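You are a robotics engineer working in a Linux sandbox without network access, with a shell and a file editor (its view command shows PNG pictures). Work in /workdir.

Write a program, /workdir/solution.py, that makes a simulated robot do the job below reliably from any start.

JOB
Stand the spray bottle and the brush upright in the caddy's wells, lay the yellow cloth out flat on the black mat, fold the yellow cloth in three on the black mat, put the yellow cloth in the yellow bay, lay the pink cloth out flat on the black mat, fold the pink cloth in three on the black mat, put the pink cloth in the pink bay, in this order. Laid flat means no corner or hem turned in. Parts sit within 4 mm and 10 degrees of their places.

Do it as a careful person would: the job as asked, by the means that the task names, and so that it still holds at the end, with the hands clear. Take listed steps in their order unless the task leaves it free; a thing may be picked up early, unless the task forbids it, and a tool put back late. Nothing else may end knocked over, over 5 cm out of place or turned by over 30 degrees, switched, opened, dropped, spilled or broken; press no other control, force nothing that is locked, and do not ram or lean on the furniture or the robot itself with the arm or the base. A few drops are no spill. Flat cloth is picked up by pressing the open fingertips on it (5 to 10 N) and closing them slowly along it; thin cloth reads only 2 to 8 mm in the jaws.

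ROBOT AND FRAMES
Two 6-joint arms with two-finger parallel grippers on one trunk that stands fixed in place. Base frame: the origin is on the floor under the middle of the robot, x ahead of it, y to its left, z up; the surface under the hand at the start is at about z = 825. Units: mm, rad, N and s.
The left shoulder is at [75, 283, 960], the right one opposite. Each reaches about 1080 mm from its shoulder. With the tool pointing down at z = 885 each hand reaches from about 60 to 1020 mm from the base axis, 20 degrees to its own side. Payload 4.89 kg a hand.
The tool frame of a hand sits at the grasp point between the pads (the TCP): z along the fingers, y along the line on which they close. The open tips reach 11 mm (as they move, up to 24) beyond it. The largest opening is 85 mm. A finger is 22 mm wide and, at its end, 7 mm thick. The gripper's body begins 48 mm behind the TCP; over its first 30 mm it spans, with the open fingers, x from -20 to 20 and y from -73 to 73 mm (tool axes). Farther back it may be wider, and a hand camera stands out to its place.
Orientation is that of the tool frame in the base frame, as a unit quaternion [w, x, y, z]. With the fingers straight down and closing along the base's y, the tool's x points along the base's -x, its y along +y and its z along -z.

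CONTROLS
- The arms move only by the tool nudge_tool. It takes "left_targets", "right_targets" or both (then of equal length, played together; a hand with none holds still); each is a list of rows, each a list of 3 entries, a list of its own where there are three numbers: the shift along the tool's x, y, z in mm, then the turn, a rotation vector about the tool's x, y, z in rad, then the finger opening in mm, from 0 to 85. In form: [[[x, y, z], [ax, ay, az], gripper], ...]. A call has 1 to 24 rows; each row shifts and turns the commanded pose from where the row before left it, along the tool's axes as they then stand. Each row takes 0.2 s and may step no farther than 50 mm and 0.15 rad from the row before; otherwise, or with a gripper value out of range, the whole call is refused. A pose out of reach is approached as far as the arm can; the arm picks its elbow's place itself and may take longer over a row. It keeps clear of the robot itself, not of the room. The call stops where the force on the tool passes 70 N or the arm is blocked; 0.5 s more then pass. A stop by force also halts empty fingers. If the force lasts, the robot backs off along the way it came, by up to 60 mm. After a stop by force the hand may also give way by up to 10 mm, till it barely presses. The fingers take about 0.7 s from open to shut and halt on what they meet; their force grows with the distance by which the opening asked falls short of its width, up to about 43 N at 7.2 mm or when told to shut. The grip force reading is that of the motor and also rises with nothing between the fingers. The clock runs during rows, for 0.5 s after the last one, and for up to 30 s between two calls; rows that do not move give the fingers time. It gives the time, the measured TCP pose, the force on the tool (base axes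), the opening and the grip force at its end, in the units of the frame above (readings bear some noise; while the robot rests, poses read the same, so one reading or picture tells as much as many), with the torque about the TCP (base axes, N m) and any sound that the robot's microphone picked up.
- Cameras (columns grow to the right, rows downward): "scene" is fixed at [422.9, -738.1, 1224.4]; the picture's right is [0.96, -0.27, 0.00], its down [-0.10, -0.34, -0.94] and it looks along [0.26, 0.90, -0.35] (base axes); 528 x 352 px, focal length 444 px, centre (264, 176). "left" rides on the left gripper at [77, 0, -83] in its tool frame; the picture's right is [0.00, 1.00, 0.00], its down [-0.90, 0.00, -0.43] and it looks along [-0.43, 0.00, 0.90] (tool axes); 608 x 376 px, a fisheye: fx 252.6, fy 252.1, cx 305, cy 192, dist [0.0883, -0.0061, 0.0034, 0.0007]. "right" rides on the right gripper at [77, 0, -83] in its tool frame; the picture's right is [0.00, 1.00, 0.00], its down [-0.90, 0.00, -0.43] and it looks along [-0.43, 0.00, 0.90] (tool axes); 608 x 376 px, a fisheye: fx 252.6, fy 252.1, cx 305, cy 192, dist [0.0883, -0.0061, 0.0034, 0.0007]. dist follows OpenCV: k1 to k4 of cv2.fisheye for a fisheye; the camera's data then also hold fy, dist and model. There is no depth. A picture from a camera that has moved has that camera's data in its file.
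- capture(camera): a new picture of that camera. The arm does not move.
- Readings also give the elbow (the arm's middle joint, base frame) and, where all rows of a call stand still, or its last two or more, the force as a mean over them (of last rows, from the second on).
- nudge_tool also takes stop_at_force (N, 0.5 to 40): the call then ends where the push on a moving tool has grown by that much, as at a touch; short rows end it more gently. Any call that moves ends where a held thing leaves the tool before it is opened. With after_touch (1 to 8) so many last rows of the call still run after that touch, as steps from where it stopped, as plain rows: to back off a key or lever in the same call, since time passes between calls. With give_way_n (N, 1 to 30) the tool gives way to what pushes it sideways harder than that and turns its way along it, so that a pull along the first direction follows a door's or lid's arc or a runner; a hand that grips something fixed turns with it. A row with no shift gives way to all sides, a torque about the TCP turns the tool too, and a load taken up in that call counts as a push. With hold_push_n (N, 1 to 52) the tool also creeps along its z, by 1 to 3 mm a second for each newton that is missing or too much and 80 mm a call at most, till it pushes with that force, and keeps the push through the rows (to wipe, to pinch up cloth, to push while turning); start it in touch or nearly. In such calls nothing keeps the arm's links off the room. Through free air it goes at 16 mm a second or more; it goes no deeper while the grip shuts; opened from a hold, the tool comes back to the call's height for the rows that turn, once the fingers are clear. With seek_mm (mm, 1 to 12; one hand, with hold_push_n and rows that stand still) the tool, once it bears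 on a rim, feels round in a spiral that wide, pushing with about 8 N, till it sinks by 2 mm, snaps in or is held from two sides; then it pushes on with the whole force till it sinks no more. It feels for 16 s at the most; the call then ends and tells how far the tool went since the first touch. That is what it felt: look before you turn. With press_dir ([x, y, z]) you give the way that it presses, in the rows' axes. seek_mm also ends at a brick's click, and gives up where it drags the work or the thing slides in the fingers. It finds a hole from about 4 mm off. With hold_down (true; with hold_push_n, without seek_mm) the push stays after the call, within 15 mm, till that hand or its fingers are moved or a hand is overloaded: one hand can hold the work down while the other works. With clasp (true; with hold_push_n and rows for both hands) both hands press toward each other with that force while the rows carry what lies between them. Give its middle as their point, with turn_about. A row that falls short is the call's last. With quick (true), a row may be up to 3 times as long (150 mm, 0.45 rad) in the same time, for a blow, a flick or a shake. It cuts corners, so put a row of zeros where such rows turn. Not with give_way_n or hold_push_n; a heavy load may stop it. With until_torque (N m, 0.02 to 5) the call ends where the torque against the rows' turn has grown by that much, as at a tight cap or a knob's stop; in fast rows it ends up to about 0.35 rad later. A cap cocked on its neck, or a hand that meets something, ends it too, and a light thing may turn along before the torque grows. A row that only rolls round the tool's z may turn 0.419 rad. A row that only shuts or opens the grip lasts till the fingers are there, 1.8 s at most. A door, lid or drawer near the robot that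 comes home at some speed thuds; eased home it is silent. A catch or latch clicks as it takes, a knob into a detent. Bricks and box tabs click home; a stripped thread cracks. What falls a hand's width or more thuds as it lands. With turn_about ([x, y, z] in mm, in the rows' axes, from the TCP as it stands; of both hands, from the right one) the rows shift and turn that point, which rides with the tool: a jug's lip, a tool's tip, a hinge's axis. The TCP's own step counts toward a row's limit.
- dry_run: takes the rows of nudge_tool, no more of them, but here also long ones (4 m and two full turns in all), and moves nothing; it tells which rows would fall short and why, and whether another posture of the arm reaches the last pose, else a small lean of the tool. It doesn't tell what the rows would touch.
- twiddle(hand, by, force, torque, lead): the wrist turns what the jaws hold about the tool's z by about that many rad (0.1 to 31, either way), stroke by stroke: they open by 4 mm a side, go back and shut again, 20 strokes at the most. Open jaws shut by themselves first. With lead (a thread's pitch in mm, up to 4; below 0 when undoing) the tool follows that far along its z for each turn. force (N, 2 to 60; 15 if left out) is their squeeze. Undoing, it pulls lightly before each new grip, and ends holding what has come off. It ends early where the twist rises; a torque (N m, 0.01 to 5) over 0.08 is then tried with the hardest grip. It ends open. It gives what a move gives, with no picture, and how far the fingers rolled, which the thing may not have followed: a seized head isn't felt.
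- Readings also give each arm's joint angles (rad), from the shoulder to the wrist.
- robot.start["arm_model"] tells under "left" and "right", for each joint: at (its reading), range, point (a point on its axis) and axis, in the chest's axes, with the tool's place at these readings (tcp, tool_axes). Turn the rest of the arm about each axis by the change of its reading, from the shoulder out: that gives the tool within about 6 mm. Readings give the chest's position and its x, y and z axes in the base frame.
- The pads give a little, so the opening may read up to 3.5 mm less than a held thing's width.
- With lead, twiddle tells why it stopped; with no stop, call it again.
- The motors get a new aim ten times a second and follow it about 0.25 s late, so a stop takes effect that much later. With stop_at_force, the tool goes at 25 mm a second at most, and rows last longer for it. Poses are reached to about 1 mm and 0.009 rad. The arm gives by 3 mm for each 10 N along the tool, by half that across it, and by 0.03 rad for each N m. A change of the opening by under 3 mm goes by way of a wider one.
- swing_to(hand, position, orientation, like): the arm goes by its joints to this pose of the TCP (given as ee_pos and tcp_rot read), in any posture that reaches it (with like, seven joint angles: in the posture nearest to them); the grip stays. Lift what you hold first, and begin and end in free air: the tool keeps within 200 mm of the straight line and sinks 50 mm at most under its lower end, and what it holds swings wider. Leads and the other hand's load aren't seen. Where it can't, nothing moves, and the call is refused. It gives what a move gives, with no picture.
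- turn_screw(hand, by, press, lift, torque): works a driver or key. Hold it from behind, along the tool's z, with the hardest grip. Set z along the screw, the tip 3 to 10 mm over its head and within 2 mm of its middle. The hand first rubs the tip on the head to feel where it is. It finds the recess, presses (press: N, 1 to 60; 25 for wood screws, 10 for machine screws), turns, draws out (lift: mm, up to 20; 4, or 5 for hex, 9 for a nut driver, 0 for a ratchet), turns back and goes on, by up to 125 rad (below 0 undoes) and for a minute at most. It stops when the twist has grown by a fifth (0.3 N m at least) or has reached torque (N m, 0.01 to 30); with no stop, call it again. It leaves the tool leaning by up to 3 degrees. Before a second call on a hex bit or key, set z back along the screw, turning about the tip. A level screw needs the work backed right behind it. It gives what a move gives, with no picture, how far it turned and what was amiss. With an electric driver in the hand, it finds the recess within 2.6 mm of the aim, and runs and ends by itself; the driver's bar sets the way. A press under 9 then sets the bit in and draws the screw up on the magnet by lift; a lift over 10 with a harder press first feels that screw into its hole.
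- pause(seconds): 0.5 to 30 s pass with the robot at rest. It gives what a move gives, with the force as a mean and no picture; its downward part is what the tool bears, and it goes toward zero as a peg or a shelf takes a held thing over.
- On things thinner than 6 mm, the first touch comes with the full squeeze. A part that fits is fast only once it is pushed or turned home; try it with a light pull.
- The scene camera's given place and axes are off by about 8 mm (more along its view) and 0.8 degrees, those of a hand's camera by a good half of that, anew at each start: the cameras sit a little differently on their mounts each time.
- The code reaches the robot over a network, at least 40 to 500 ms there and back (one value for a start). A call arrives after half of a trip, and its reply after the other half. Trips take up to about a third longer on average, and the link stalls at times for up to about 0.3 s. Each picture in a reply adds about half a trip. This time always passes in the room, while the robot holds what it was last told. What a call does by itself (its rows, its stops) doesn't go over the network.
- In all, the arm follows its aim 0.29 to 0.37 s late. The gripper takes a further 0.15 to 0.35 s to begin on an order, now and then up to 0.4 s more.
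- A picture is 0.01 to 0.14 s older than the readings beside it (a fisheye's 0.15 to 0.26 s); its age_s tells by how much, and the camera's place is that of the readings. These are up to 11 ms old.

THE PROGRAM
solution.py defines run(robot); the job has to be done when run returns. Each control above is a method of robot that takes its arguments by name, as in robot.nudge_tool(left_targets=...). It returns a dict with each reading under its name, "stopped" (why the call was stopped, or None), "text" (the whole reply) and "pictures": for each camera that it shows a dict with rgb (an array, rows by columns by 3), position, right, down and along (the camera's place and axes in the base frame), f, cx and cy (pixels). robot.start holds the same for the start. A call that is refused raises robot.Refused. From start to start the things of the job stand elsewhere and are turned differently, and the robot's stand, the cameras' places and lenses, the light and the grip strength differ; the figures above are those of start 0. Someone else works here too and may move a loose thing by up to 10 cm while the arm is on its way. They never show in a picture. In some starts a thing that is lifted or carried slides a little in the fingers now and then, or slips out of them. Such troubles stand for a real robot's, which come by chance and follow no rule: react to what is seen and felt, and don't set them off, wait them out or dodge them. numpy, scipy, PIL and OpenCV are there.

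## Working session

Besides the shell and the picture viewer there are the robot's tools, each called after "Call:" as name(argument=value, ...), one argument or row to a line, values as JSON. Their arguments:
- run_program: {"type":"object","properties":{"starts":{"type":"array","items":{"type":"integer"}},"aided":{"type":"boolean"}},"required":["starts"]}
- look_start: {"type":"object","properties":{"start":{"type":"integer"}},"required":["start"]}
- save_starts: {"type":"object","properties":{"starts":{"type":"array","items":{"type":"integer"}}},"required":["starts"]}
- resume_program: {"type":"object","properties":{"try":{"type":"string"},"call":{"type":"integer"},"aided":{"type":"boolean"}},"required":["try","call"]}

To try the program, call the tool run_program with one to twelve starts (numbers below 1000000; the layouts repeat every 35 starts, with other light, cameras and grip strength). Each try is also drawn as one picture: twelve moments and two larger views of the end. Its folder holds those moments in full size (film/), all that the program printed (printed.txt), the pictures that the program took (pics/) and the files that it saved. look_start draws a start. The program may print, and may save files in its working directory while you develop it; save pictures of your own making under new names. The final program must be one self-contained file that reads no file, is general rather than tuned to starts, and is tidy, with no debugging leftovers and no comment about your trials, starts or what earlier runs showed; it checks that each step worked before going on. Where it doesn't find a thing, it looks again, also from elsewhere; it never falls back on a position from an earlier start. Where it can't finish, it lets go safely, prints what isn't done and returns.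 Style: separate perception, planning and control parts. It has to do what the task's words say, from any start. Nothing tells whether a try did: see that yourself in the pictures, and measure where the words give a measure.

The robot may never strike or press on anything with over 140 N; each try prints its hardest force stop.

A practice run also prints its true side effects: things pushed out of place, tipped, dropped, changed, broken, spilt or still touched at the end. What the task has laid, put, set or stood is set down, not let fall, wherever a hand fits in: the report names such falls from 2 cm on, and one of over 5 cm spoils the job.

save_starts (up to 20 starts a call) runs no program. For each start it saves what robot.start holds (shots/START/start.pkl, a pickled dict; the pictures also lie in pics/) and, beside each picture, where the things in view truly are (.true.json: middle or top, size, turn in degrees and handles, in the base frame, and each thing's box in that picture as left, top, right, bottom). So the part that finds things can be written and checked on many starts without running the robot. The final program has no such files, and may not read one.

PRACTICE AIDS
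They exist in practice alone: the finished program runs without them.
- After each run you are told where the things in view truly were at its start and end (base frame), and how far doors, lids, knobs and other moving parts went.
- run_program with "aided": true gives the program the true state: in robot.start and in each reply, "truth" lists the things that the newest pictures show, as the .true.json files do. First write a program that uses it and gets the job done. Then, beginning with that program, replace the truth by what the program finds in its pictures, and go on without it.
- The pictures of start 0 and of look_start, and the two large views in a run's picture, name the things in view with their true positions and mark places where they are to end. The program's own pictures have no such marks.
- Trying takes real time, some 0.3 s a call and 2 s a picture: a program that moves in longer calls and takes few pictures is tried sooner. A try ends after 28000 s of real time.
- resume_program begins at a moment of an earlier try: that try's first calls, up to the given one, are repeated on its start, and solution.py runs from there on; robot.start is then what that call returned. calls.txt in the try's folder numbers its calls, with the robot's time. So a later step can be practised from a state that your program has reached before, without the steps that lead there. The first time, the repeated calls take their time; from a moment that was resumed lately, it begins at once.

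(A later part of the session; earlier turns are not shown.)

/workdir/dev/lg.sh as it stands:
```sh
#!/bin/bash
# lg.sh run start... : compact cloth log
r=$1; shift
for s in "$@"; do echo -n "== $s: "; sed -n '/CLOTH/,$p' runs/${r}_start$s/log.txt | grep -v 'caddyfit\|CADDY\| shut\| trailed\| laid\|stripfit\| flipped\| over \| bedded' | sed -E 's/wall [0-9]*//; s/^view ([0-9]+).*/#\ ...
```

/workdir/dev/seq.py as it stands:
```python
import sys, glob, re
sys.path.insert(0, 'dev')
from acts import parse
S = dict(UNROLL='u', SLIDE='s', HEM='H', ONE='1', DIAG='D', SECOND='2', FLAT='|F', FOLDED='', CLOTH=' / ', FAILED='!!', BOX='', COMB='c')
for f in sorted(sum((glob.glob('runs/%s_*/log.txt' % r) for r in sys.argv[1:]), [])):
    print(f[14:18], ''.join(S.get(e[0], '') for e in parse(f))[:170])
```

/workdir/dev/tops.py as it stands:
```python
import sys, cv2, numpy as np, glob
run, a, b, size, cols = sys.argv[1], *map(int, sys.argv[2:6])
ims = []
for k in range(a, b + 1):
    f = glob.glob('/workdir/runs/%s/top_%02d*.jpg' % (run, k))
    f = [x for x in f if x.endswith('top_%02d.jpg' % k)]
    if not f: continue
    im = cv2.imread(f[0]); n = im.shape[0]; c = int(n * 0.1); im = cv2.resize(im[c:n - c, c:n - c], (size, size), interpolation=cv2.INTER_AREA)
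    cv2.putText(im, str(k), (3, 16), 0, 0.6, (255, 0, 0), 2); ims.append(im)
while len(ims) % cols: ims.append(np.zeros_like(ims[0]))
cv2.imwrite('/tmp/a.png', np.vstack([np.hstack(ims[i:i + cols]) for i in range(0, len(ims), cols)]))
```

Call:
run_program(
  starts=[1167,1168,1169,1170,1171,1172,1173,1174,1175,1176,1177,1178],
  aided=true,
)

```text
start 1167: the program ran to its end; ended at 634 s after 288 calls; force stops 0; side effects: none; picture: runs/021_start1167/film.png
truly, at the start (base frame, mm): screen spray bottle middle [668.0, 297.0, 882.0], turned -61.0 degrees; dusting brush middle [678.0, 365.0, 867.0], turned -37.0 degrees; yellow cloth middle [784.0, 286.0, 841.0]; black mat top [576.0, 77.0, 827.0], turned -135.0 degrees; yellow bay top [784.0, -57.0, 829.0], turned -45.0 degrees; pink cloth middle [970.0, 125.0, 843.0]; pink bay top [869.0, -142.0, 829.0], turned -45.0 degrees; cleaning caddy middle [810.0, -117.0, 841.0], turned -45.0 degrees; folded blue t-shirt middle [607.0, 563.0, 771.0], turned -44.0 degrees; folded blue t-shirt middle [602.0, 564.0, 750.0], turned -46.0 degrees
truly, at the end (base frame, mm): screen spray bottle middle [665.0, -178.0, 886.0], turned -131.0 degrees; dusting brush middle [750.0, -262.0, 871.0], turned -47.0 degrees; yellow cloth middle [784.0, -61.0, 834.0]; black mat top [576.0, 77.0, 827.0], turned -135.0 degrees; yellow bay top [784.0, -58.0, 829.0], turned -45.0 degrees; pink cloth middle [866.0, -144.0, 837.0]; pink bay top [869.0, -142.0, 829.0], turned -45.0 degrees; folded blue t-shirt middle [607.0, 563.0, 771.0], turned -44.0 degrees; folded blue t-shirt middle [602.0, 564.0, 750.0], turned -46.0 degrees
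truly, parts that move: screw box lid turns from 0 (shut) to 185 (open) degrees: 125.6 at the start, 125.6 to 125.6 on the way, 125.6 at the end
Both things stand in their wells and both cloths lie folded in their bays.

start 1168: the program ran to its end; ended at 958 s after 406 calls; force stops 0; side effects: none; picture: runs/021_start1168/film.png
truly, at the start (base frame, mm): screen spray bottle middle [625.0, 274.0, 882.0], turned -68.0 degrees; dusting brush middle [849.0, 312.0, 867.0], turned -11.0 degrees; yellow cloth middle [748.0, 250.0, 841.0]; black mat top [541.0, 42.0, 827.0], turned -135.0 degrees; yellow bay top [749.0, -93.0, 829.0], turned -45.0 degrees; pink cloth middle [930.0, 112.0, 843.0]; pink bay top [834.0, -177.0, 829.0], turned -45.0 degrees; folded blue t-shirt middle [572.0, 528.0, 771.0], turned -44.0 degrees; folded blue t-shirt middle [567.0, 528.0, 750.0], turned -46.0 degrees; cleaning caddy middle [774.0, -152.0, 841.0], turned -45.0 degrees
truly, at the end (base frame, mm): screen spray bottle middle [629.0, -213.0, 886.0], turned -88.0 degrees; dusting brush middle [715.0, -298.0, 871.0], turned -11.0 degrees; yellow cloth middle [749.0, -90.0, 835.0]; black mat top [541.0, 42.0, 827.0], turned -135.0 degrees; yellow bay top [749.0, -93.0, 829.0], turned -45.0 degrees; pink cloth middle [830.0, -176.0, 835.0]; pink bay top [834.0, -178.0, 829.0], turned -45.0 degrees; folded blue t-shirt middle [572.0, 528.0, 771.0], turned -44.0 degrees; folded blue t-shirt middle [567.0, 528.0, 750.0], turned -46.0 degrees
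truly, parts that move: screw box lid turns from 0 (shut) to 185 (open) degrees: 125.6 at the start, 125.6 to 125.6 on the way, 125.6 at the end
Both things stand in their wells and both cloths lie folded in their bays.

start 1169: the program ran to its end; ended at 745 s after 313 calls; force stops 0; side effects: none; picture: runs/021_start1169/film.png
truly, at the start (base frame, mm): screen spray bottle middle [629.0, 199.0, 882.0], turned -87.0 degrees; dusting brush middle [668.0, 355.0, 867.0], turned -47.0 degrees; yellow cloth middle [748.0, 250.0, 841.0]; black mat top [541.0, 42.0, 827.0], turned -135.0 degrees; yellow bay top [749.0, -93.0, 829.0], turned -45.0 degrees; pink cloth middle [941.0, 124.0, 845.0]; pink bay top [834.0, -177.0, 829.0], turned -45.0 degrees; folded blue t-shirt middle [572.0, 528.0, 771.0], turned -44.0 degrees; folded blue t-shirt middle [567.0, 528.0, 750.0], turned -46.0 degrees
truly, at the end (base frame, mm): screen spray bottle middle [630.0, -212.0, 886.0], turned -87.0 degrees; dusting brush middle [714.0, -297.0, 871.0], turned -47.0 degrees; yellow cloth middle [748.0, -94.0, 838.0]; black mat top [541.0, 42.0, 827.0], turned -135.0 degrees; yellow bay top [749.0, -93.0, 829.0], turned -45.0 degrees; pink cloth middle [833.0, -178.0, 837.0]; pink bay top [834.0, -177.0, 829.0], turned -45.0 degrees; folded blue t-shirt middle [572.0, 528.0, 771.0], turned -44.0 degrees; folded blue t-shirt middle [567.0, 528.0, 750.0], turned -46.0 degrees
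truly, parts that move: screw box lid turns from 0 (shut) to 185 (open) degrees: 125.6 at the start, 125.6 to 125.6 on the way, 125.6 at the end
Both things stand in their wells and both cloths lie folded in their bays.

start 1170: the program ran to its end; ended at 1447 s after 640 calls; force stops 3, the hardest at 79 N; side effects: none; picture: runs/021_start1170/film.png
truly, at the start (base frame, mm): screen spray bottle middle [796.0, 316.0, 882.0], turned -25.0 degrees; dusting brush middle [745.0, 348.0, 867.0], turned -30.0 degrees; yellow cloth middle [748.0, 250.0, 841.0]; black mat top [541.0, 42.0, 827.0], turned -135.0 degrees; yellow bay top [749.0, -93.0, 829.0], turned -45.0 degrees; pink cloth middle [963.0, 140.0, 839.0]; pink bay top [834.0, -177.0, 829.0], turned -45.0 degrees; cleaning caddy middle [774.0, -152.0, 841.0], turned -45.0 degrees; folded blue t-shirt middle [572.0, 528.0, 771.0], turned -44.0 degrees; orange t-shirt middle [342.0, 894.0, 742.0]; folded blue t-shirt middle [567.0, 528.0, 750.0], turned -46.0 degrees
truly, at the end (base frame, mm): screen spray bottle middle [629.0, -213.0, 886.0], turned -24.0 degrees; dusting brush middle [714.0, -297.0, 871.0], turned -31.0 degrees; yellow cloth middle [749.0, -94.0, 835.0]; black mat top [541.0, 42.0, 827.0], turned -135.0 degrees; yellow bay top [748.0, -93.0, 829.0], turned -45.0 degrees; pink cloth middle [514.0, -7.0, 837.0]; pink bay top [833.0, -178.0, 829.0], turned -45.0 degrees; folded blue t-shirt middle [572.0, 528.0, 771.0], turned -44.0 degrees; folded blue t-shirt middle [567.0, 528.0, 750.0], turned -46.0 degrees
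truly, parts that move: screw box lid turns from 0 (shut) to 185 (open) degrees: 125.6 at the start, 125.6 to 125.6 on the way, 125.6 at the end
Not done: lay out, fold and put away the pink cloth; it has taken too long.

start 1171: the program ran to its end; ended at 976 s after 486 calls; force stops 0; side effects: none; picture: runs/021_start1171/film.png
truly, at the start (base frame, mm): screen spray bottle middle [658.0, 270.0, 882.0], turned -89.0 degrees; dusting brush middle [683.0, 370.0, 867.0], turned -68.0 degrees; yellow cloth middle [784.0, 285.0, 841.0]; black mat top [576.0, 77.0, 827.0], turned -135.0 degrees; yellow bay top [784.0, -57.0, 829.0], turned -45.0 degrees; pink cloth middle [975.0, 185.0, 844.0]; pink bay top [869.0, -142.0, 829.0], turned -45.0 degrees; folded blue t-shirt middle [607.0, 563.0, 771.0], turned -44.0 degrees; folded blue t-shirt middle [603.0, 564.0, 750.0], turned -46.0 degrees
truly, at the end (base frame, mm): screen spray bottle middle [665.0, -178.0, 886.0], turned -90.0 degrees; dusting brush middle [750.0, -262.0, 871.0], turned -68.0 degrees; yellow cloth middle [781.0, -58.0, 837.0]; black mat top [576.0, 77.0, 827.0], turned -135.0 degrees; yellow bay top [784.0, -57.0, 829.0], turned -45.0 degrees; pink cloth middle [868.0, -143.0, 833.0]; pink bay top [869.0, -142.0, 829.0], turned -45.0 degrees; folded blue t-shirt middle [607.0, 563.0, 771.0], turned -44.0 degrees; folded blue t-shirt middle [603.0, 564.0, 750.0], turned -46.0 degrees
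truly, parts that move: screw box lid turns from 0 (shut) to 185 (open) degrees: 125.6 at the start, 125.6 to 125.6 on the way, 125.6 at the end
Not done: lay out, fold and put away the pink cloth; a corner or hem stayed turned in when it was laid out.

start 1172: the program ran to its end; ended at 1413 s after 621 calls; force stops 0; side effects: none; picture: runs/021_start1172/film.png
truly, at the start (base frame, mm): screen spray bottle middle [599.0, 263.0, 882.0], turned -172.0 degrees; dusting brush middle [717.0, 351.0, 867.0], turned -45.0 degrees; yellow cloth middle [748.0, 250.0, 841.0]; black mat top [541.0, 42.0, 827.0], turned -135.0 degrees; yellow bay top [749.0, -92.0, 829.0], turned -45.0 degrees; pink cloth middle [961.0, 128.0, 842.0]; pink bay top [834.0, -177.0, 829.0], turned -45.0 degrees; cleaning caddy middle [774.0, -152.0, 841.0], turned -45.0 degrees; folded blue t-shirt middle [572.0, 528.0, 771.0], turned -44.0 degrees; folded blue t-shirt middle [567.0, 528.0, 750.0], turned -46.0 degrees
truly, at the end (base frame, mm): screen spray bottle middle [630.0, -212.0, 886.0], turned -172.0 degrees; dusting brush middle [715.0, -298.0, 871.0], turned -45.0 degrees; yellow cloth middle [745.0, -91.0, 835.0]; black mat top [541.0, 42.0, 827.0], turned -135.0 degrees; yellow bay top [749.0, -93.0, 829.0], turned -45.0 degrees; pink cloth middle [629.0, 138.0, 833.0]; pink bay top [834.0, -177.0, 829.0], turned -45.0 degrees; folded blue t-shirt middle [572.0, 528.0, 771.0], turned -44.0 degrees; folded blue t-shirt middle [567.0, 528.0, 750.0], turned -46.0 degrees
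truly, parts that move: screw box lid turns from 0 (shut) to 185 (open) degrees: 125.6 at the start, 125.6 to 125.6 on the way, 125.6 at the end
Not done: lay out, fold and put away the pink cloth; it has taken too long.

start 1173: the program ran to its end; ended at 1442 s after 623 calls; force stops 0; side effects: none; picture: runs/021_start1173/film.png
truly, at the start (base frame, mm): screen spray bottle middle [659.0, 217.0, 882.0], turned -166.0 degrees; dusting brush middle [690.0, 163.0, 867.0], turned -33.0 degrees; yellow cloth middle [748.0, 250.0, 841.0]; black mat top [541.0, 42.0, 827.0], turned -135.0 degrees; yellow bay top [749.0, -93.0, 829.0], turned -45.0 degrees; pink cloth middle [951.0, 135.0, 842.0]; pink bay top [834.0, -177.0, 829.0], turned -45.0 degrees; cleaning caddy middle [774.0, -152.0, 841.0], turned -45.0 degrees; folded blue t-shirt middle [572.0, 528.0, 771.0], turned -44.0 degrees; folded blue t-shirt middle [567.0, 528.0, 750.0], turned -46.0 degrees
truly, at the end (base frame, mm): screen spray bottle middle [631.0, -215.0, 886.0], turned -166.0 degrees; dusting brush middle [716.0, -298.0, 871.0], turned -29.0 degrees; yellow cloth middle [748.0, -91.0, 834.0]; black mat top [541.0, 42.0, 827.0], turned -135.0 degrees; yellow bay top [749.0, -94.0, 829.0], turned -45.0 degrees; pink cloth middle [554.0, 49.0, 830.0]; pink bay top [835.0, -178.0, 829.0], turned -45.0 degrees; folded blue t-shirt middle [572.0, 528.0, 771.0], turned -44.0 degrees; folded blue t-shirt middle [567.0, 528.0, 750.0], turned -46.0 degrees
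truly, parts that move: screw box lid turns from 0 (shut) to 185 (open) degrees: 125.6 at the start, 125.6 to 125.6 on the way, 125.6 at the end
Not done: lay out, fold and put away the pink cloth; it has taken too long.

start 1174: the program ran to its end; ended at 834 s after 396 calls; force stops 0; side effects: none; picture: runs/021_start1174/film.png
truly, at the start (base frame, mm): screen spray bottle middle [595.0, 283.0, 882.0], turned -142.0 degrees; dusting brush middle [649.0, 344.0, 867.0], turned -38.0 degrees; yellow cloth middle [748.0, 250.0, 841.0]; black mat top [541.0, 42.0, 827.0], turned -135.0 degrees; yellow bay top [749.0, -92.0, 829.0], turned -45.0 degrees; pink cloth middle [948.0, 134.0, 842.0]; pink bay top [834.0, -177.0, 829.0], turned -45.0 degrees; cleaning caddy middle [774.0, -152.0, 841.0], turned -45.0 degrees; folded blue t-shirt middle [572.0, 528.0, 771.0], turned -44.0 degrees; folded blue t-shirt middle [567.0, 528.0, 750.0], turned -46.0 degrees
truly, at the end (base frame, mm): screen spray bottle middle [630.0, -213.0, 886.0], turned -162.0 degrees; dusting brush middle [714.0, -297.0, 871.0], turned -138.0 degrees; yellow cloth middle [751.0, -93.0, 835.0]; black mat top [541.0, 42.0, 827.0], turned -135.0 degrees; yellow bay top [749.0, -92.0, 829.0], turned -45.0 degrees; pink cloth middle [834.0, -178.0, 837.0]; pink bay top [834.0, -177.0, 829.0], turned -45.0 degrees; folded blue t-shirt middle [572.0, 528.0, 771.0], turned -44.0 degrees; folded blue t-shirt middle [567.0, 528.0, 750.0], turned -46.0 degrees
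truly, parts that move: screw box lid turns from 0 (shut) to 185 (open) degrees: 125.6 at the start, 125.6 to 125.6 on the way, 125.6 at the end
Both things stand in their wells and both cloths lie folded in their bays.

start 1175: the program ran to its end; ended at 871 s after 400 calls; force stops 0; side effects: none; picture: runs/021_start1175/film.png
truly, at the start (base frame, mm): screen spray bottle middle [643.0, 214.0, 882.0], turned 96.0 degrees; dusting brush middle [715.0, 351.0, 867.0], turned -59.0 degrees; yellow cloth middle [748.0, 250.0, 841.0]; black mat top [541.0, 42.0, 827.0], turned -135.0 degrees; yellow bay top [749.0, -92.0, 829.0], turned -45.0 degrees; pink cloth middle [902.0, 101.0, 843.0]; pink bay top [834.0, -177.0, 829.0], turned -45.0 degrees; cleaning caddy middle [774.0, -152.0, 841.0], turned -45.0 degrees
truly, at the end (base frame, mm): screen spray bottle middle [630.0, -212.0, 886.0], turned 96.0 degrees; dusting brush middle [715.0, -297.0, 871.0], turned -61.0 degrees; yellow cloth middle [749.0, -90.0, 835.0]; black mat top [541.0, 42.0, 827.0], turned -135.0 degrees; yellow bay top [749.0, -92.0, 829.0], turned -45.0 degrees; pink cloth middle [836.0, -179.0, 835.0]; pink bay top [834.0, -177.0, 829.0], turned -45.0 degrees; folded blue t-shirt middle [572.0, 528.0, 771.0], turned -44.0 degrees; folded blue t-shirt middle [567.0, 528.0, 750.0], turned -46.0 degrees
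truly, parts that move: screw box lid turns from 0 (shut) to 185 (open) degrees: 125.6 at the start, 125.6 to 125.6 on the way, 125.6 at the end
Not done: lay out, fold and put away the pink cloth; a corner or hem stayed turned in when it was laid out.

start 1176: the program ran to its end; ended at 606 s after 318 calls; force stops 0; side effects: none; picture: runs/021_start1176/film.png
truly, at the start (base frame, mm): screen spray bottle middle [599.0, 268.0, 882.0], turned 152.0 degrees; dusting brush middle [669.0, 325.0, 867.0], turned -26.0 degrees; yellow cloth middle [748.0, 250.0, 841.0]; black mat top [541.0, 42.0, 827.0], turned -135.0 degrees; yellow bay top [749.0, -93.0, 829.0], turned -45.0 degrees; pink cloth middle [930.0, 106.0, 842.0]; pink bay top [834.0, -177.0, 829.0], turned -45.0 degrees; cleaning caddy middle [774.0, -152.0, 841.0], turned -45.0 degrees; folded blue t-shirt middle [572.0, 528.0, 771.0], turned -44.0 degrees; folded blue t-shirt middle [567.0, 528.0, 750.0], turned -46.0 degrees
truly, at the end (base frame, mm): screen spray bottle middle [630.0, -213.0, 886.0], turned 152.0 degrees; dusting brush middle [714.0, -298.0, 871.0], turned -155.0 degrees; yellow cloth middle [748.0, -93.0, 834.0]; black mat top [541.0, 42.0, 827.0], turned -135.0 degrees; yellow bay top [749.0, -93.0, 829.0], turned -45.0 degrees; pink cloth middle [832.0, -179.0, 835.0]; pink bay top [834.0, -178.0, 829.0], turned -45.0 degrees; folded blue t-shirt middle [572.0, 528.0, 771.0], turned -44.0 degrees; folded blue t-shirt middle [567.0, 528.0, 750.0], turned -46.0 degrees
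truly, parts that move: screw box lid turns from 0 (shut) to 185 (open) degrees: 125.6 at the start, 125.6 to 125.6 on the way, 125.6 at the end
Both things stand in their wells and both cloths lie folded in their bays.

start 1177: the program ran to its end; ended at 597 s after 290 calls; force stops 0; side effects: none; picture: runs/021_start1177/film.png
truly, at the start (base frame, mm): screen spray bottle middle [611.0, 269.0, 882.0], turned -62.0 degrees; dusting brush middle [632.0, 208.0, 867.0], turned -41.0 degrees; yellow cloth middle [748.0, 250.0, 841.0]; black mat top [541.0, 42.0, 827.0], turned -135.0 degrees; yellow bay top [749.0, -93.0, 829.0], turned -45.0 degrees; pink cloth middle [924.0, 105.0, 843.0]; pink bay top [834.0, -177.0, 829.0], turned -45.0 degrees; folded blue t-shirt middle [572.0, 528.0, 771.0], turned -44.0 degrees; folded blue t-shirt middle [567.0, 528.0, 750.0], turned -46.0 degrees
truly, at the end (base frame, mm): screen spray bottle middle [630.0, -212.0, 886.0], turned -63.0 degrees; dusting brush middle [714.0, -298.0, 871.0], turned -42.0 degrees; yellow cloth middle [747.0, -91.0, 834.0]; black mat top [541.0, 42.0, 827.0], turned -135.0 degrees; yellow bay top [749.0, -93.0, 829.0], turned -45.0 degrees; pink cloth middle [832.0, -179.0, 834.0]; pink bay top [834.0, -177.0, 829.0], turned -45.0 degrees; folded blue t-shirt middle [572.0, 528.0, 771.0], turned -44.0 degrees; folded blue t-shirt middle [567.0, 528.0, 750.0], turned -46.0 degrees
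truly, parts that move: screw box lid turns from 0 (shut) to 185 (open) degrees: 125.6 at the start, 125.6 to 125.6 on the way, 125.6 at the end
Both things stand in their wells and both cloths lie folded in their bays.

start 1178: the program ran to its end; ended at 716 s after 332 calls; force stops 0; side effects: none; picture: runs/021_start1178/film.png
truly, at the start (base frame, mm): screen spray bottle middle [723.0, 162.0, 882.0], turned -130.0 degrees; dusting brush middle [646.0, 319.0, 867.0], turned -58.0 degrees; yellow cloth middle [748.0, 250.0, 841.0]; black mat top [541.0, 42.0, 827.0], turned -135.0 degrees; yellow bay top [749.0, -92.0, 829.0], turned -45.0 degrees; pink cloth middle [947.0, 137.0, 841.0]; pink bay top [834.0, -177.0, 829.0], turned -45.0 degrees; cleaning caddy middle [774.0, -152.0, 841.0], turned -45.0 degrees; folded blue t-shirt middle [572.0, 528.0, 771.0], turned -44.0 degrees; folded blue t-shirt middle [567.0, 528.0, 750.0], turned -46.0 degrees
truly, at the end (base frame, mm): screen spray bottle middle [631.0, -213.0, 886.0], turned -60.0 degrees; dusting brush middle [715.0, -297.0, 871.0], turned -90.0 degrees; yellow cloth middle [750.0, -94.0, 834.0]; black mat top [541.0, 42.0, 827.0], turned -135.0 degrees; yellow bay top [749.0, -93.0, 829.0], turned -45.0 degrees; pink cloth middle [834.0, -177.0, 834.0]; pink bay top [834.0, -177.0, 829.0], turned -45.0 degrees; folded blue t-shirt middle [572.0, 528.0, 771.0], turned -44.0 degrees; folded blue t-shirt middle [567.0, 528.0, 750.0], turned -46.0 degrees
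truly, parts that move: screw box lid turns from 0 (shut) to 185 (open) degrees: 125.6 at the start, 125.6 to 125.6 on the way, 125.6 at the end
Both things stand in their wells and both cloths lie folded in their bays.
```

```bash
cd /workdir; python3 dev/seq.py 021; for s in 1170 1171 1172; do sed -n '/CLOTH pink/,$p' runs/021_start$s/log.txt > /tmp/l.txt; mkdir -p runs/tmp_start$s; cp /tmp/l.txt runs/tmp_start$s/log.txt; W=42 dev/lg.sh tmp $s | cut -c1-3300; done
```

```text
1167  / 1D2ss|F / 1D2s|F
1168  / 1D2H|F / 1D2H1D2succHucHsus|F
1169  / 1D2H1D2s|F / 1D2|F
1170  / 1D2ss|F / 1D2Hsssssss|F12111211111HsssssssHss|FHH21D2!! / !!
1171  / 1D2s|FHsus|F / 1D2sssssssHsssssssHsssssssHs|F
1172  / 1D2sss|F / 1D2ssss|F1DD2H112111111111D21!! / !!
1173  / 1D2uss|F / 1D2s|F1DD2ssssuusHH1D2111D2HsuucHsssucH!! / !!
1174  / 1D2ss|F / 1DD2suuucssHsssssssH|F
1175  / 1D2sss|F / 1D2111D2sHuHuH|F
1176  / 1D2ssss|F / 1D2sss|F
1177  / 1D2ss|F / 1D2Hss|F
1178  / 1D2D2sss|F / 1D2uss|F
== 1170: CLOTH pink;#14;#15;ONE 0.89 4.0;p 2.4 ;#16;DIAG 0.86 d 250 [-1 -0] QQ 0.0;p 2.4 ;T248;#17;SECOND 0.95 d 203 [0 1] PP 0.0;p 2.6 ;T202;#18;HEM 0.96 [111 -82] 0.88] [-0 -1] PP;p 2.3 2.0 ;T209;#19;B[2 4 4 9][62 96 42 55] m11.2 c130 .926 TR;SL;#20;B[5 1 5 2][75 92 44 88] m10.4 c18 .982 TRU;SL;#21;B[10 2 4 2][74 92 57 94] m11.2 c0 .962 TRU;SL;#22;B[2 3 1 3][73 94 38 87] m10.6 c4 .985 TRUE;SL;#23;B[5 4 2 2][82 94 44 93] m12.5 c0 .969 TRUE;SL;#24;B[4 1 2 1][82 95 53 96] m10.4 c0 .990 TRUE;SL;#25;B[8 4 3 1][86 89 50 98] m7.9 c0 1.002 TRUE;SL;#26;FLAT None t 601.8 ;p 2.5 2.1 ;#27;FOLDED [30.7 4.9] [158 251] 4.7 6.2 False ;p 3.2 3.2 ;#28;FOLDED [-43.7 -3.8] [70 255] 15.1 4.9 Fals;#29;ONE 0.92 0.0;p 3.0 ;#30;SECOND 0.85 d 190 [-1 -0] PP 0.0;p 2.6 ;T209;#31;ONE 0.29 0.0;p 3.2 ;#32;ONE 0.35 0.0;p 1.9 ;#33;ONE 0.78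 0.0;p 0.2 ;RETRY left 0.73 1;p 2.3 ;#35;SECOND 0.6 d 132 [-0 -1] QP 14.0;p 3.1 ;T188;#36;ONE 0.35 0.0;p 3.8 ;#37;ONE 0.67 0.0;p 1.5 ; !! SHORT stopped in row 10 left hand: the;stopped in row 10 left hand: the held thin;#38;ONE 0.43 0.0;p 4.1 ;#39;ONE 0.36 0.0;p 2.5 ;#40;ONE 0.38 0.0;p 2.3 ;#41;HEM 0.92 [40 85] 0.86] [1 0] PP;p 2.4 1.7 ;T185;#42;B[-1 14 1 6][66 50 27 77] m11.2 c181 .887 ;SL;#43;B[1 -4 0 -1][86 45 38 97] m16.2 c128 .948 ;SL;#44;B[1 -2 2 0][76 61 35 98] m12.7 c122 .955 T;SL;#45;B[0 4 -2 0][91 63 60 96] m8.2 c5 .965 TRUE;SL;#46;B[1 10 2 -1][88 60 86 97] m15.7 c50 .963 T;SL;#47;B[3 4 0 0][86 62 82 94] m10.4 c7 .976 TRUE;SL;#48;B[0 5 0 -1][88 51 72 97] m7.8 c0 .969 TRUE;SL;#49;HEM 0.94 [111 83] 0.82] [0 1] PP;p 2.4 2.4 ;T209;#50;B[0 7 -2 15][93 70 71 36] m17.5 c361 .950 ;SL;#51;B[1 5 2 1][91 69 69 95] m3.2 c0 1.015 TRUE;SL;#52;B[1 4 2 2][92 74 67 93] m3.1 c0 1.013 TRUE;FLAT None t 1180.6 ;p 2.4 2.6 ;#53;FOLDED [28.4 -5.2] [166 248] -1.1 8.5 Fals;p 2.0 2.3 ;#54;FOLDED [-12.3 -8.2] [86 254] 0.0 19.8 Fals;#55;HEM 0.62 [-37 -104] 0.77] [1 0] PP;p 2.9 2.9 ;T210;#56;HEM 0.61 [-12 -56] 0.82] [-0 -1] PP;p 3.1 0.0 ;RETRY right 0.97 1;p 0.2 ;#58;SECOND 0.82 d 149 [1 0] QP 0.0;p 1.9 ; !! GAP -12 t 1324.2; !! SHORT stopped in row 15 left hand: the;stops so far: 1 the hardest at 77 N;stopped in row 15 left hand: the force on ; !! GAP -9 t 1327.8;T127; !! GAP -19 t 1328.9; !! SHORT stopped in row 18 right hand: th;stops so far: 2 the hardest at 77 N;stopped in row 18 right hand: the force on; !! GAP -15 t 1333.0; !! SHORT stopped in row 4 left hand: the ;stops so far: 3 the hardest at 79 N;stopped in row 4 left hand: the force on t; !! GAP -20 t 1334.5; !! GAP -41 t 1335.5; !! GAP -41 t 1337.7; !! GAP -33 t 1339.7; !! GAP -7 t 1343.4; !! GAP -2 t 1344.6;#59;ONE 0.6 0.0;p 2.7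 ; !! SHORT None 'left' [707 221 848] -90 [6;stops so far: 3 the hardest at 79 N;#60;DIAG 0.38 d 201 [-1 -0] QQ 0.0;p 2.6 ;T200;#61;SECOND 0.67 d 200 [-0 -1] QP 0.0;p 3.4 ;T185;FAILED it has taken too long;CLOTH pink;FAILED it has taken too long;PASS t 1446.3 ;END t 1447.3 ;
== 1171: CLOTH pink;#18;#19;ONE 0.76 8.0;p 2.4 ;#20;DIAG 0.8 d 243 [-1 -0] QQ 0.0;p 2.9 ;T250;#21;SECOND 0.96 d 199 [0 1] PP 0.0;p 2.9 ;T201;#22;B[0 6 12 -1][98 87 10 94] m19.4 c143 .908 ;SL;#23;B[2 3 12 -3][96 92 34 91] m14.8 c0 .956 TR;SL;#24;B[1 4 7 -1][96 85 79 90] m10.1 c0 .969 TRU;SL;#25;B[-1 6 2 0][94 89 81 88] m8.1 c0 .958 TRUE;SL;#26;B[-1 6 3 1][93 85 83 90] m7.9 c95 .953 TRU;SL;#27;B[0 3 8 1][87 92 95 89] m9.2 c0 .982 TRUE ;SL;#28;B[-1 4 5 2][90 91 89 91] m5.8 c104 .958 TR;SL;#29;HEM 0.95 [84 -119] 0.94] [1 0] PP;p 2.0 0.7 ;RETRY right 0.74 1;p 2.7 ;T190;#31;B[0 1 16 2][95 97 1 90] m18.7 c40 .916 TRU;SL;#32;B[0 -1 17 1][98 97 61 94] m18.3 c46 .959 T;SL;#33;B[0 2 15 1][97 95 77 97] m15.9 c0 .988 TRU;SL;#34;B[-2 3 5 2][86 97 79 94] m8.2 c0 .957 TRUE;SL;#35;B[-2 4 8 2][89 95 91 95] m9.4 c0 .964 TRUE;SL;#36;B[-3 3 3 2][87 96 83 88] m6.4 c0 .956 TRUE;SL;#37;B[-2 3 5 2][86 96 95 85] m7.0 c0 .963 TRUE;SL;#38;HEM 0.81 [103 -89] 0.97] [1 0] PP;p 2.3 0.0 ;RETRY right 0.72 1;p 2.9 ;T190;#40;B[-1 5 12 2][98 96 66 94] m14.3 c44 .924 T;SL;#41;B[-3 7 3 3][83 97 81 93] m13.0 c1 .931 TRU;SL;#42;B[-2 5 5 2][85 93 93 90] m6.4 c0 .959 TRUE;SL;#43;B[-1 3 10 1][93 97 82 92] m10.5 c0 .985 TR;SL;#44;B[-1 4 8 1][86 95 88 94] m8.8 c0 .980 TRUE;SL;#45;B[-2 5 4 1][89 97 84 91] m5.9 c0 .961 TRUE;SL;#46;B[-1 4 6 1][91 95 94 97] m6.9 c0 .968 TRUE;SL;#47;HEM 0.93 [114 -83] 0.98] [-0 -1] PP;p 2.6 2.1 ;T207;#48;B[-1 12 2 2][96 82 60 98] m12.4 c2 .972 TR;SL;#49;B[2 4 3 2][95 93 28 93] m5.9 c0 1.003 TRUE;p 2.8 2.9 ;#50;FOLDED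 [50 2.8] [161 250] -0.5 6.6 False T;p 2.4 2.7 ;#51;FOLDED [12.3 6.4] [86 255] 0.8 4.9 True TR;STRIP;p 3.2 3.3 ; hoisted 3.2 3.3 ;HANG [6 4] TRUE [91.6 51.2 82 ] top 135 79; strip Stripcentre=[6.44 1.73] angle=0.034;INBAY [6.4 1.7] 2.0 0 TRUE [2.3 0.3 5 ] to;NUDGE; strip Stripcentre=[-0.5 -0.02] angle=0.03;INBAY [-0.5 -0 ] 2.0 0 TRUE [-0.9 -0.4 4 ];DONE pink t 960.5 ;PASS t 960.5 ; inwell spray bottle [-0.5 -1.5] 0.64; inwell brush [-2.5 -0.5] 0.7; inwell spray bottle [-1 -1.5] 0.64; inwell brush [-3 -1] 0.7; strip Stripcentre=[-0.98 -1.02] angle=0.0;INBAY [-1 -1] 1.0 0 TRUE [-2.3 -2.4 8 ] to; strip Stripcentre=[-0.5 -0.02] angle=0.03;INBAY [-0.5 -0 ] 2.0 0 TRUE [-0.4 -0.9 4 ];END t 975.8 ;
== 1172: CLOTH pink;#14;#15;ONE 0.78 8.0;p 2.4 ;#16;#17;DIAG 0.86 d 241 [-1 -0] QQ 0.0;p 2.1 ;T246;#18;SECOND 0.97 d 204 [0 1] PP 0.0;p 2.5 ;T203;#19;B[0 5 6 2][92 81 93 91] m14.2 c79 .969 TRU;SL;#20;B[1 2 4 2][95 96 91 92] m14.1 c0 .988 TRUE;SL;#21;B[0 5 3 4][89 95 94 90] m10.2 c1 .963 TRUE;SL;#22;B[1 3 4 2][94 97 94 94] m11.7 c0 .991 TRUE;SL;#23;B[1 4 3 3][89 95 89 92] m2.6 c0 1.006 TRUE;FLAT None t 522.5 ;p 2.3 2.5 ;#24;FOLDED [28.7 7.5] [169 250] -3.0 4.1 False;p 2.1 2.8 ;#25;FOLDED [-14.8 0.2] [82 252] -3.9 5.7 True ;STRIP;p 3.4 3.3 ; hoisted 3.4 3.3 ;HANG [54 8] TRUE [91.9 38.5 68 ] top 134 8; strip Stripcentre=[15.98 -8.68] angle=0.0;INBAY None 0 TRUE [14.1 -13.2 8 ] top 34 -;FETCH [353 -22];p 2.0 ;#26;ONE 0.87 0.0;p 1.9 ;#27;DIAG 0.45 d 202 [-1 -0] QQ 0.0;p 2.3 ;T224;#28;#29;#30;DIAG 0.77 d 199 [-1 -0] QQ 0.0; !! GAP -1 t 725.8; !! GAP -1 t 729.4;p 2.5 ; !! GAP 2 t 730.6;T242;#31;SECOND 0.42 d 138 [1 0] QP 0.0;p 2.7 ;T145;#32;HEM 0.93 [90 81] 0.89] [0 1] PP; !! SHORT stopped in row 2 right hand: the;stopped in row 2 right hand: the held thin;p 3.7 0.0 ;RETRY right 0.26 1;p 3.8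 ; !! GAP 5 t 806.7; !! GAP 9 t 809.9;T164; !! GAP 8 t 811.4; !! GAP 8 t 815.6; !! GAP 8 t 817.0; !! GAP 7 t 819.0; !! GAP 7 t 822.6; !! GAP 9 t 823.9;#34;ONE 0.82 0.0;p 3.9 ;#35;#36;#37;#38;ONE 0.52 0.0;p 6.4 ;#39;#40;SECOND 0.55 d 122 [-0 -1] QP 14.0; !! GAP 9 t 935.4;p 5.7 ;T132; !! GAP 10 t 949.7; !! GAP 10 t 958.3;#41;ONE 0.58 0.0;p 2.8 ;#42;#43;#44;#45;ONE 0.0 0.0;p 3.3 ;#46;ONE 0.39 0.0;p 1.5 ;#47;ONE 0.0 0.0;p 2.2 ;#48;ONE 0.29 0.0;p 1.6 ;#49;ONE 0.29 0.0;p 3.4 ;#50;ONE 0.0 0.0;p 3.3 ;#51;ONE 0.0 0.0;p 1.4 ;#52;ONE 0.56 0.0;p 2.2 ;#53;#54;DIAG 0.6 d 200 [-1 -0] QQ 0.0;p 4.8 ;T239;#55;SECOND 0.01 d 151 [1 0] PP 14.0;p 4.3 ;T162; !! GAP 6 t 1351.3; !! GAP 3 t 1356.5; !! GAP 4 t 1358.1; !! GAP 3 t 1360.1; !! GAP 7 t 1363.7; !! GAP 8 t 1368.4; !! GAP 7 t 1369.6;#56;#57;ONE 0.4 0.0;p 3.2 ;FAILED it has taken too long;CLOTH pink;FAILED it has taken too long;PASS t 1411.7 ;END t 1412.7 ;
```

```bash
cd /workdir; python3 dev/tops.py 021_start1170 18 41 260 6; cp /tmp/a.png /tmp/b.png; python3 dev/tops.py 021_start1171 21 50 260 6
```

```text
(no output)
```

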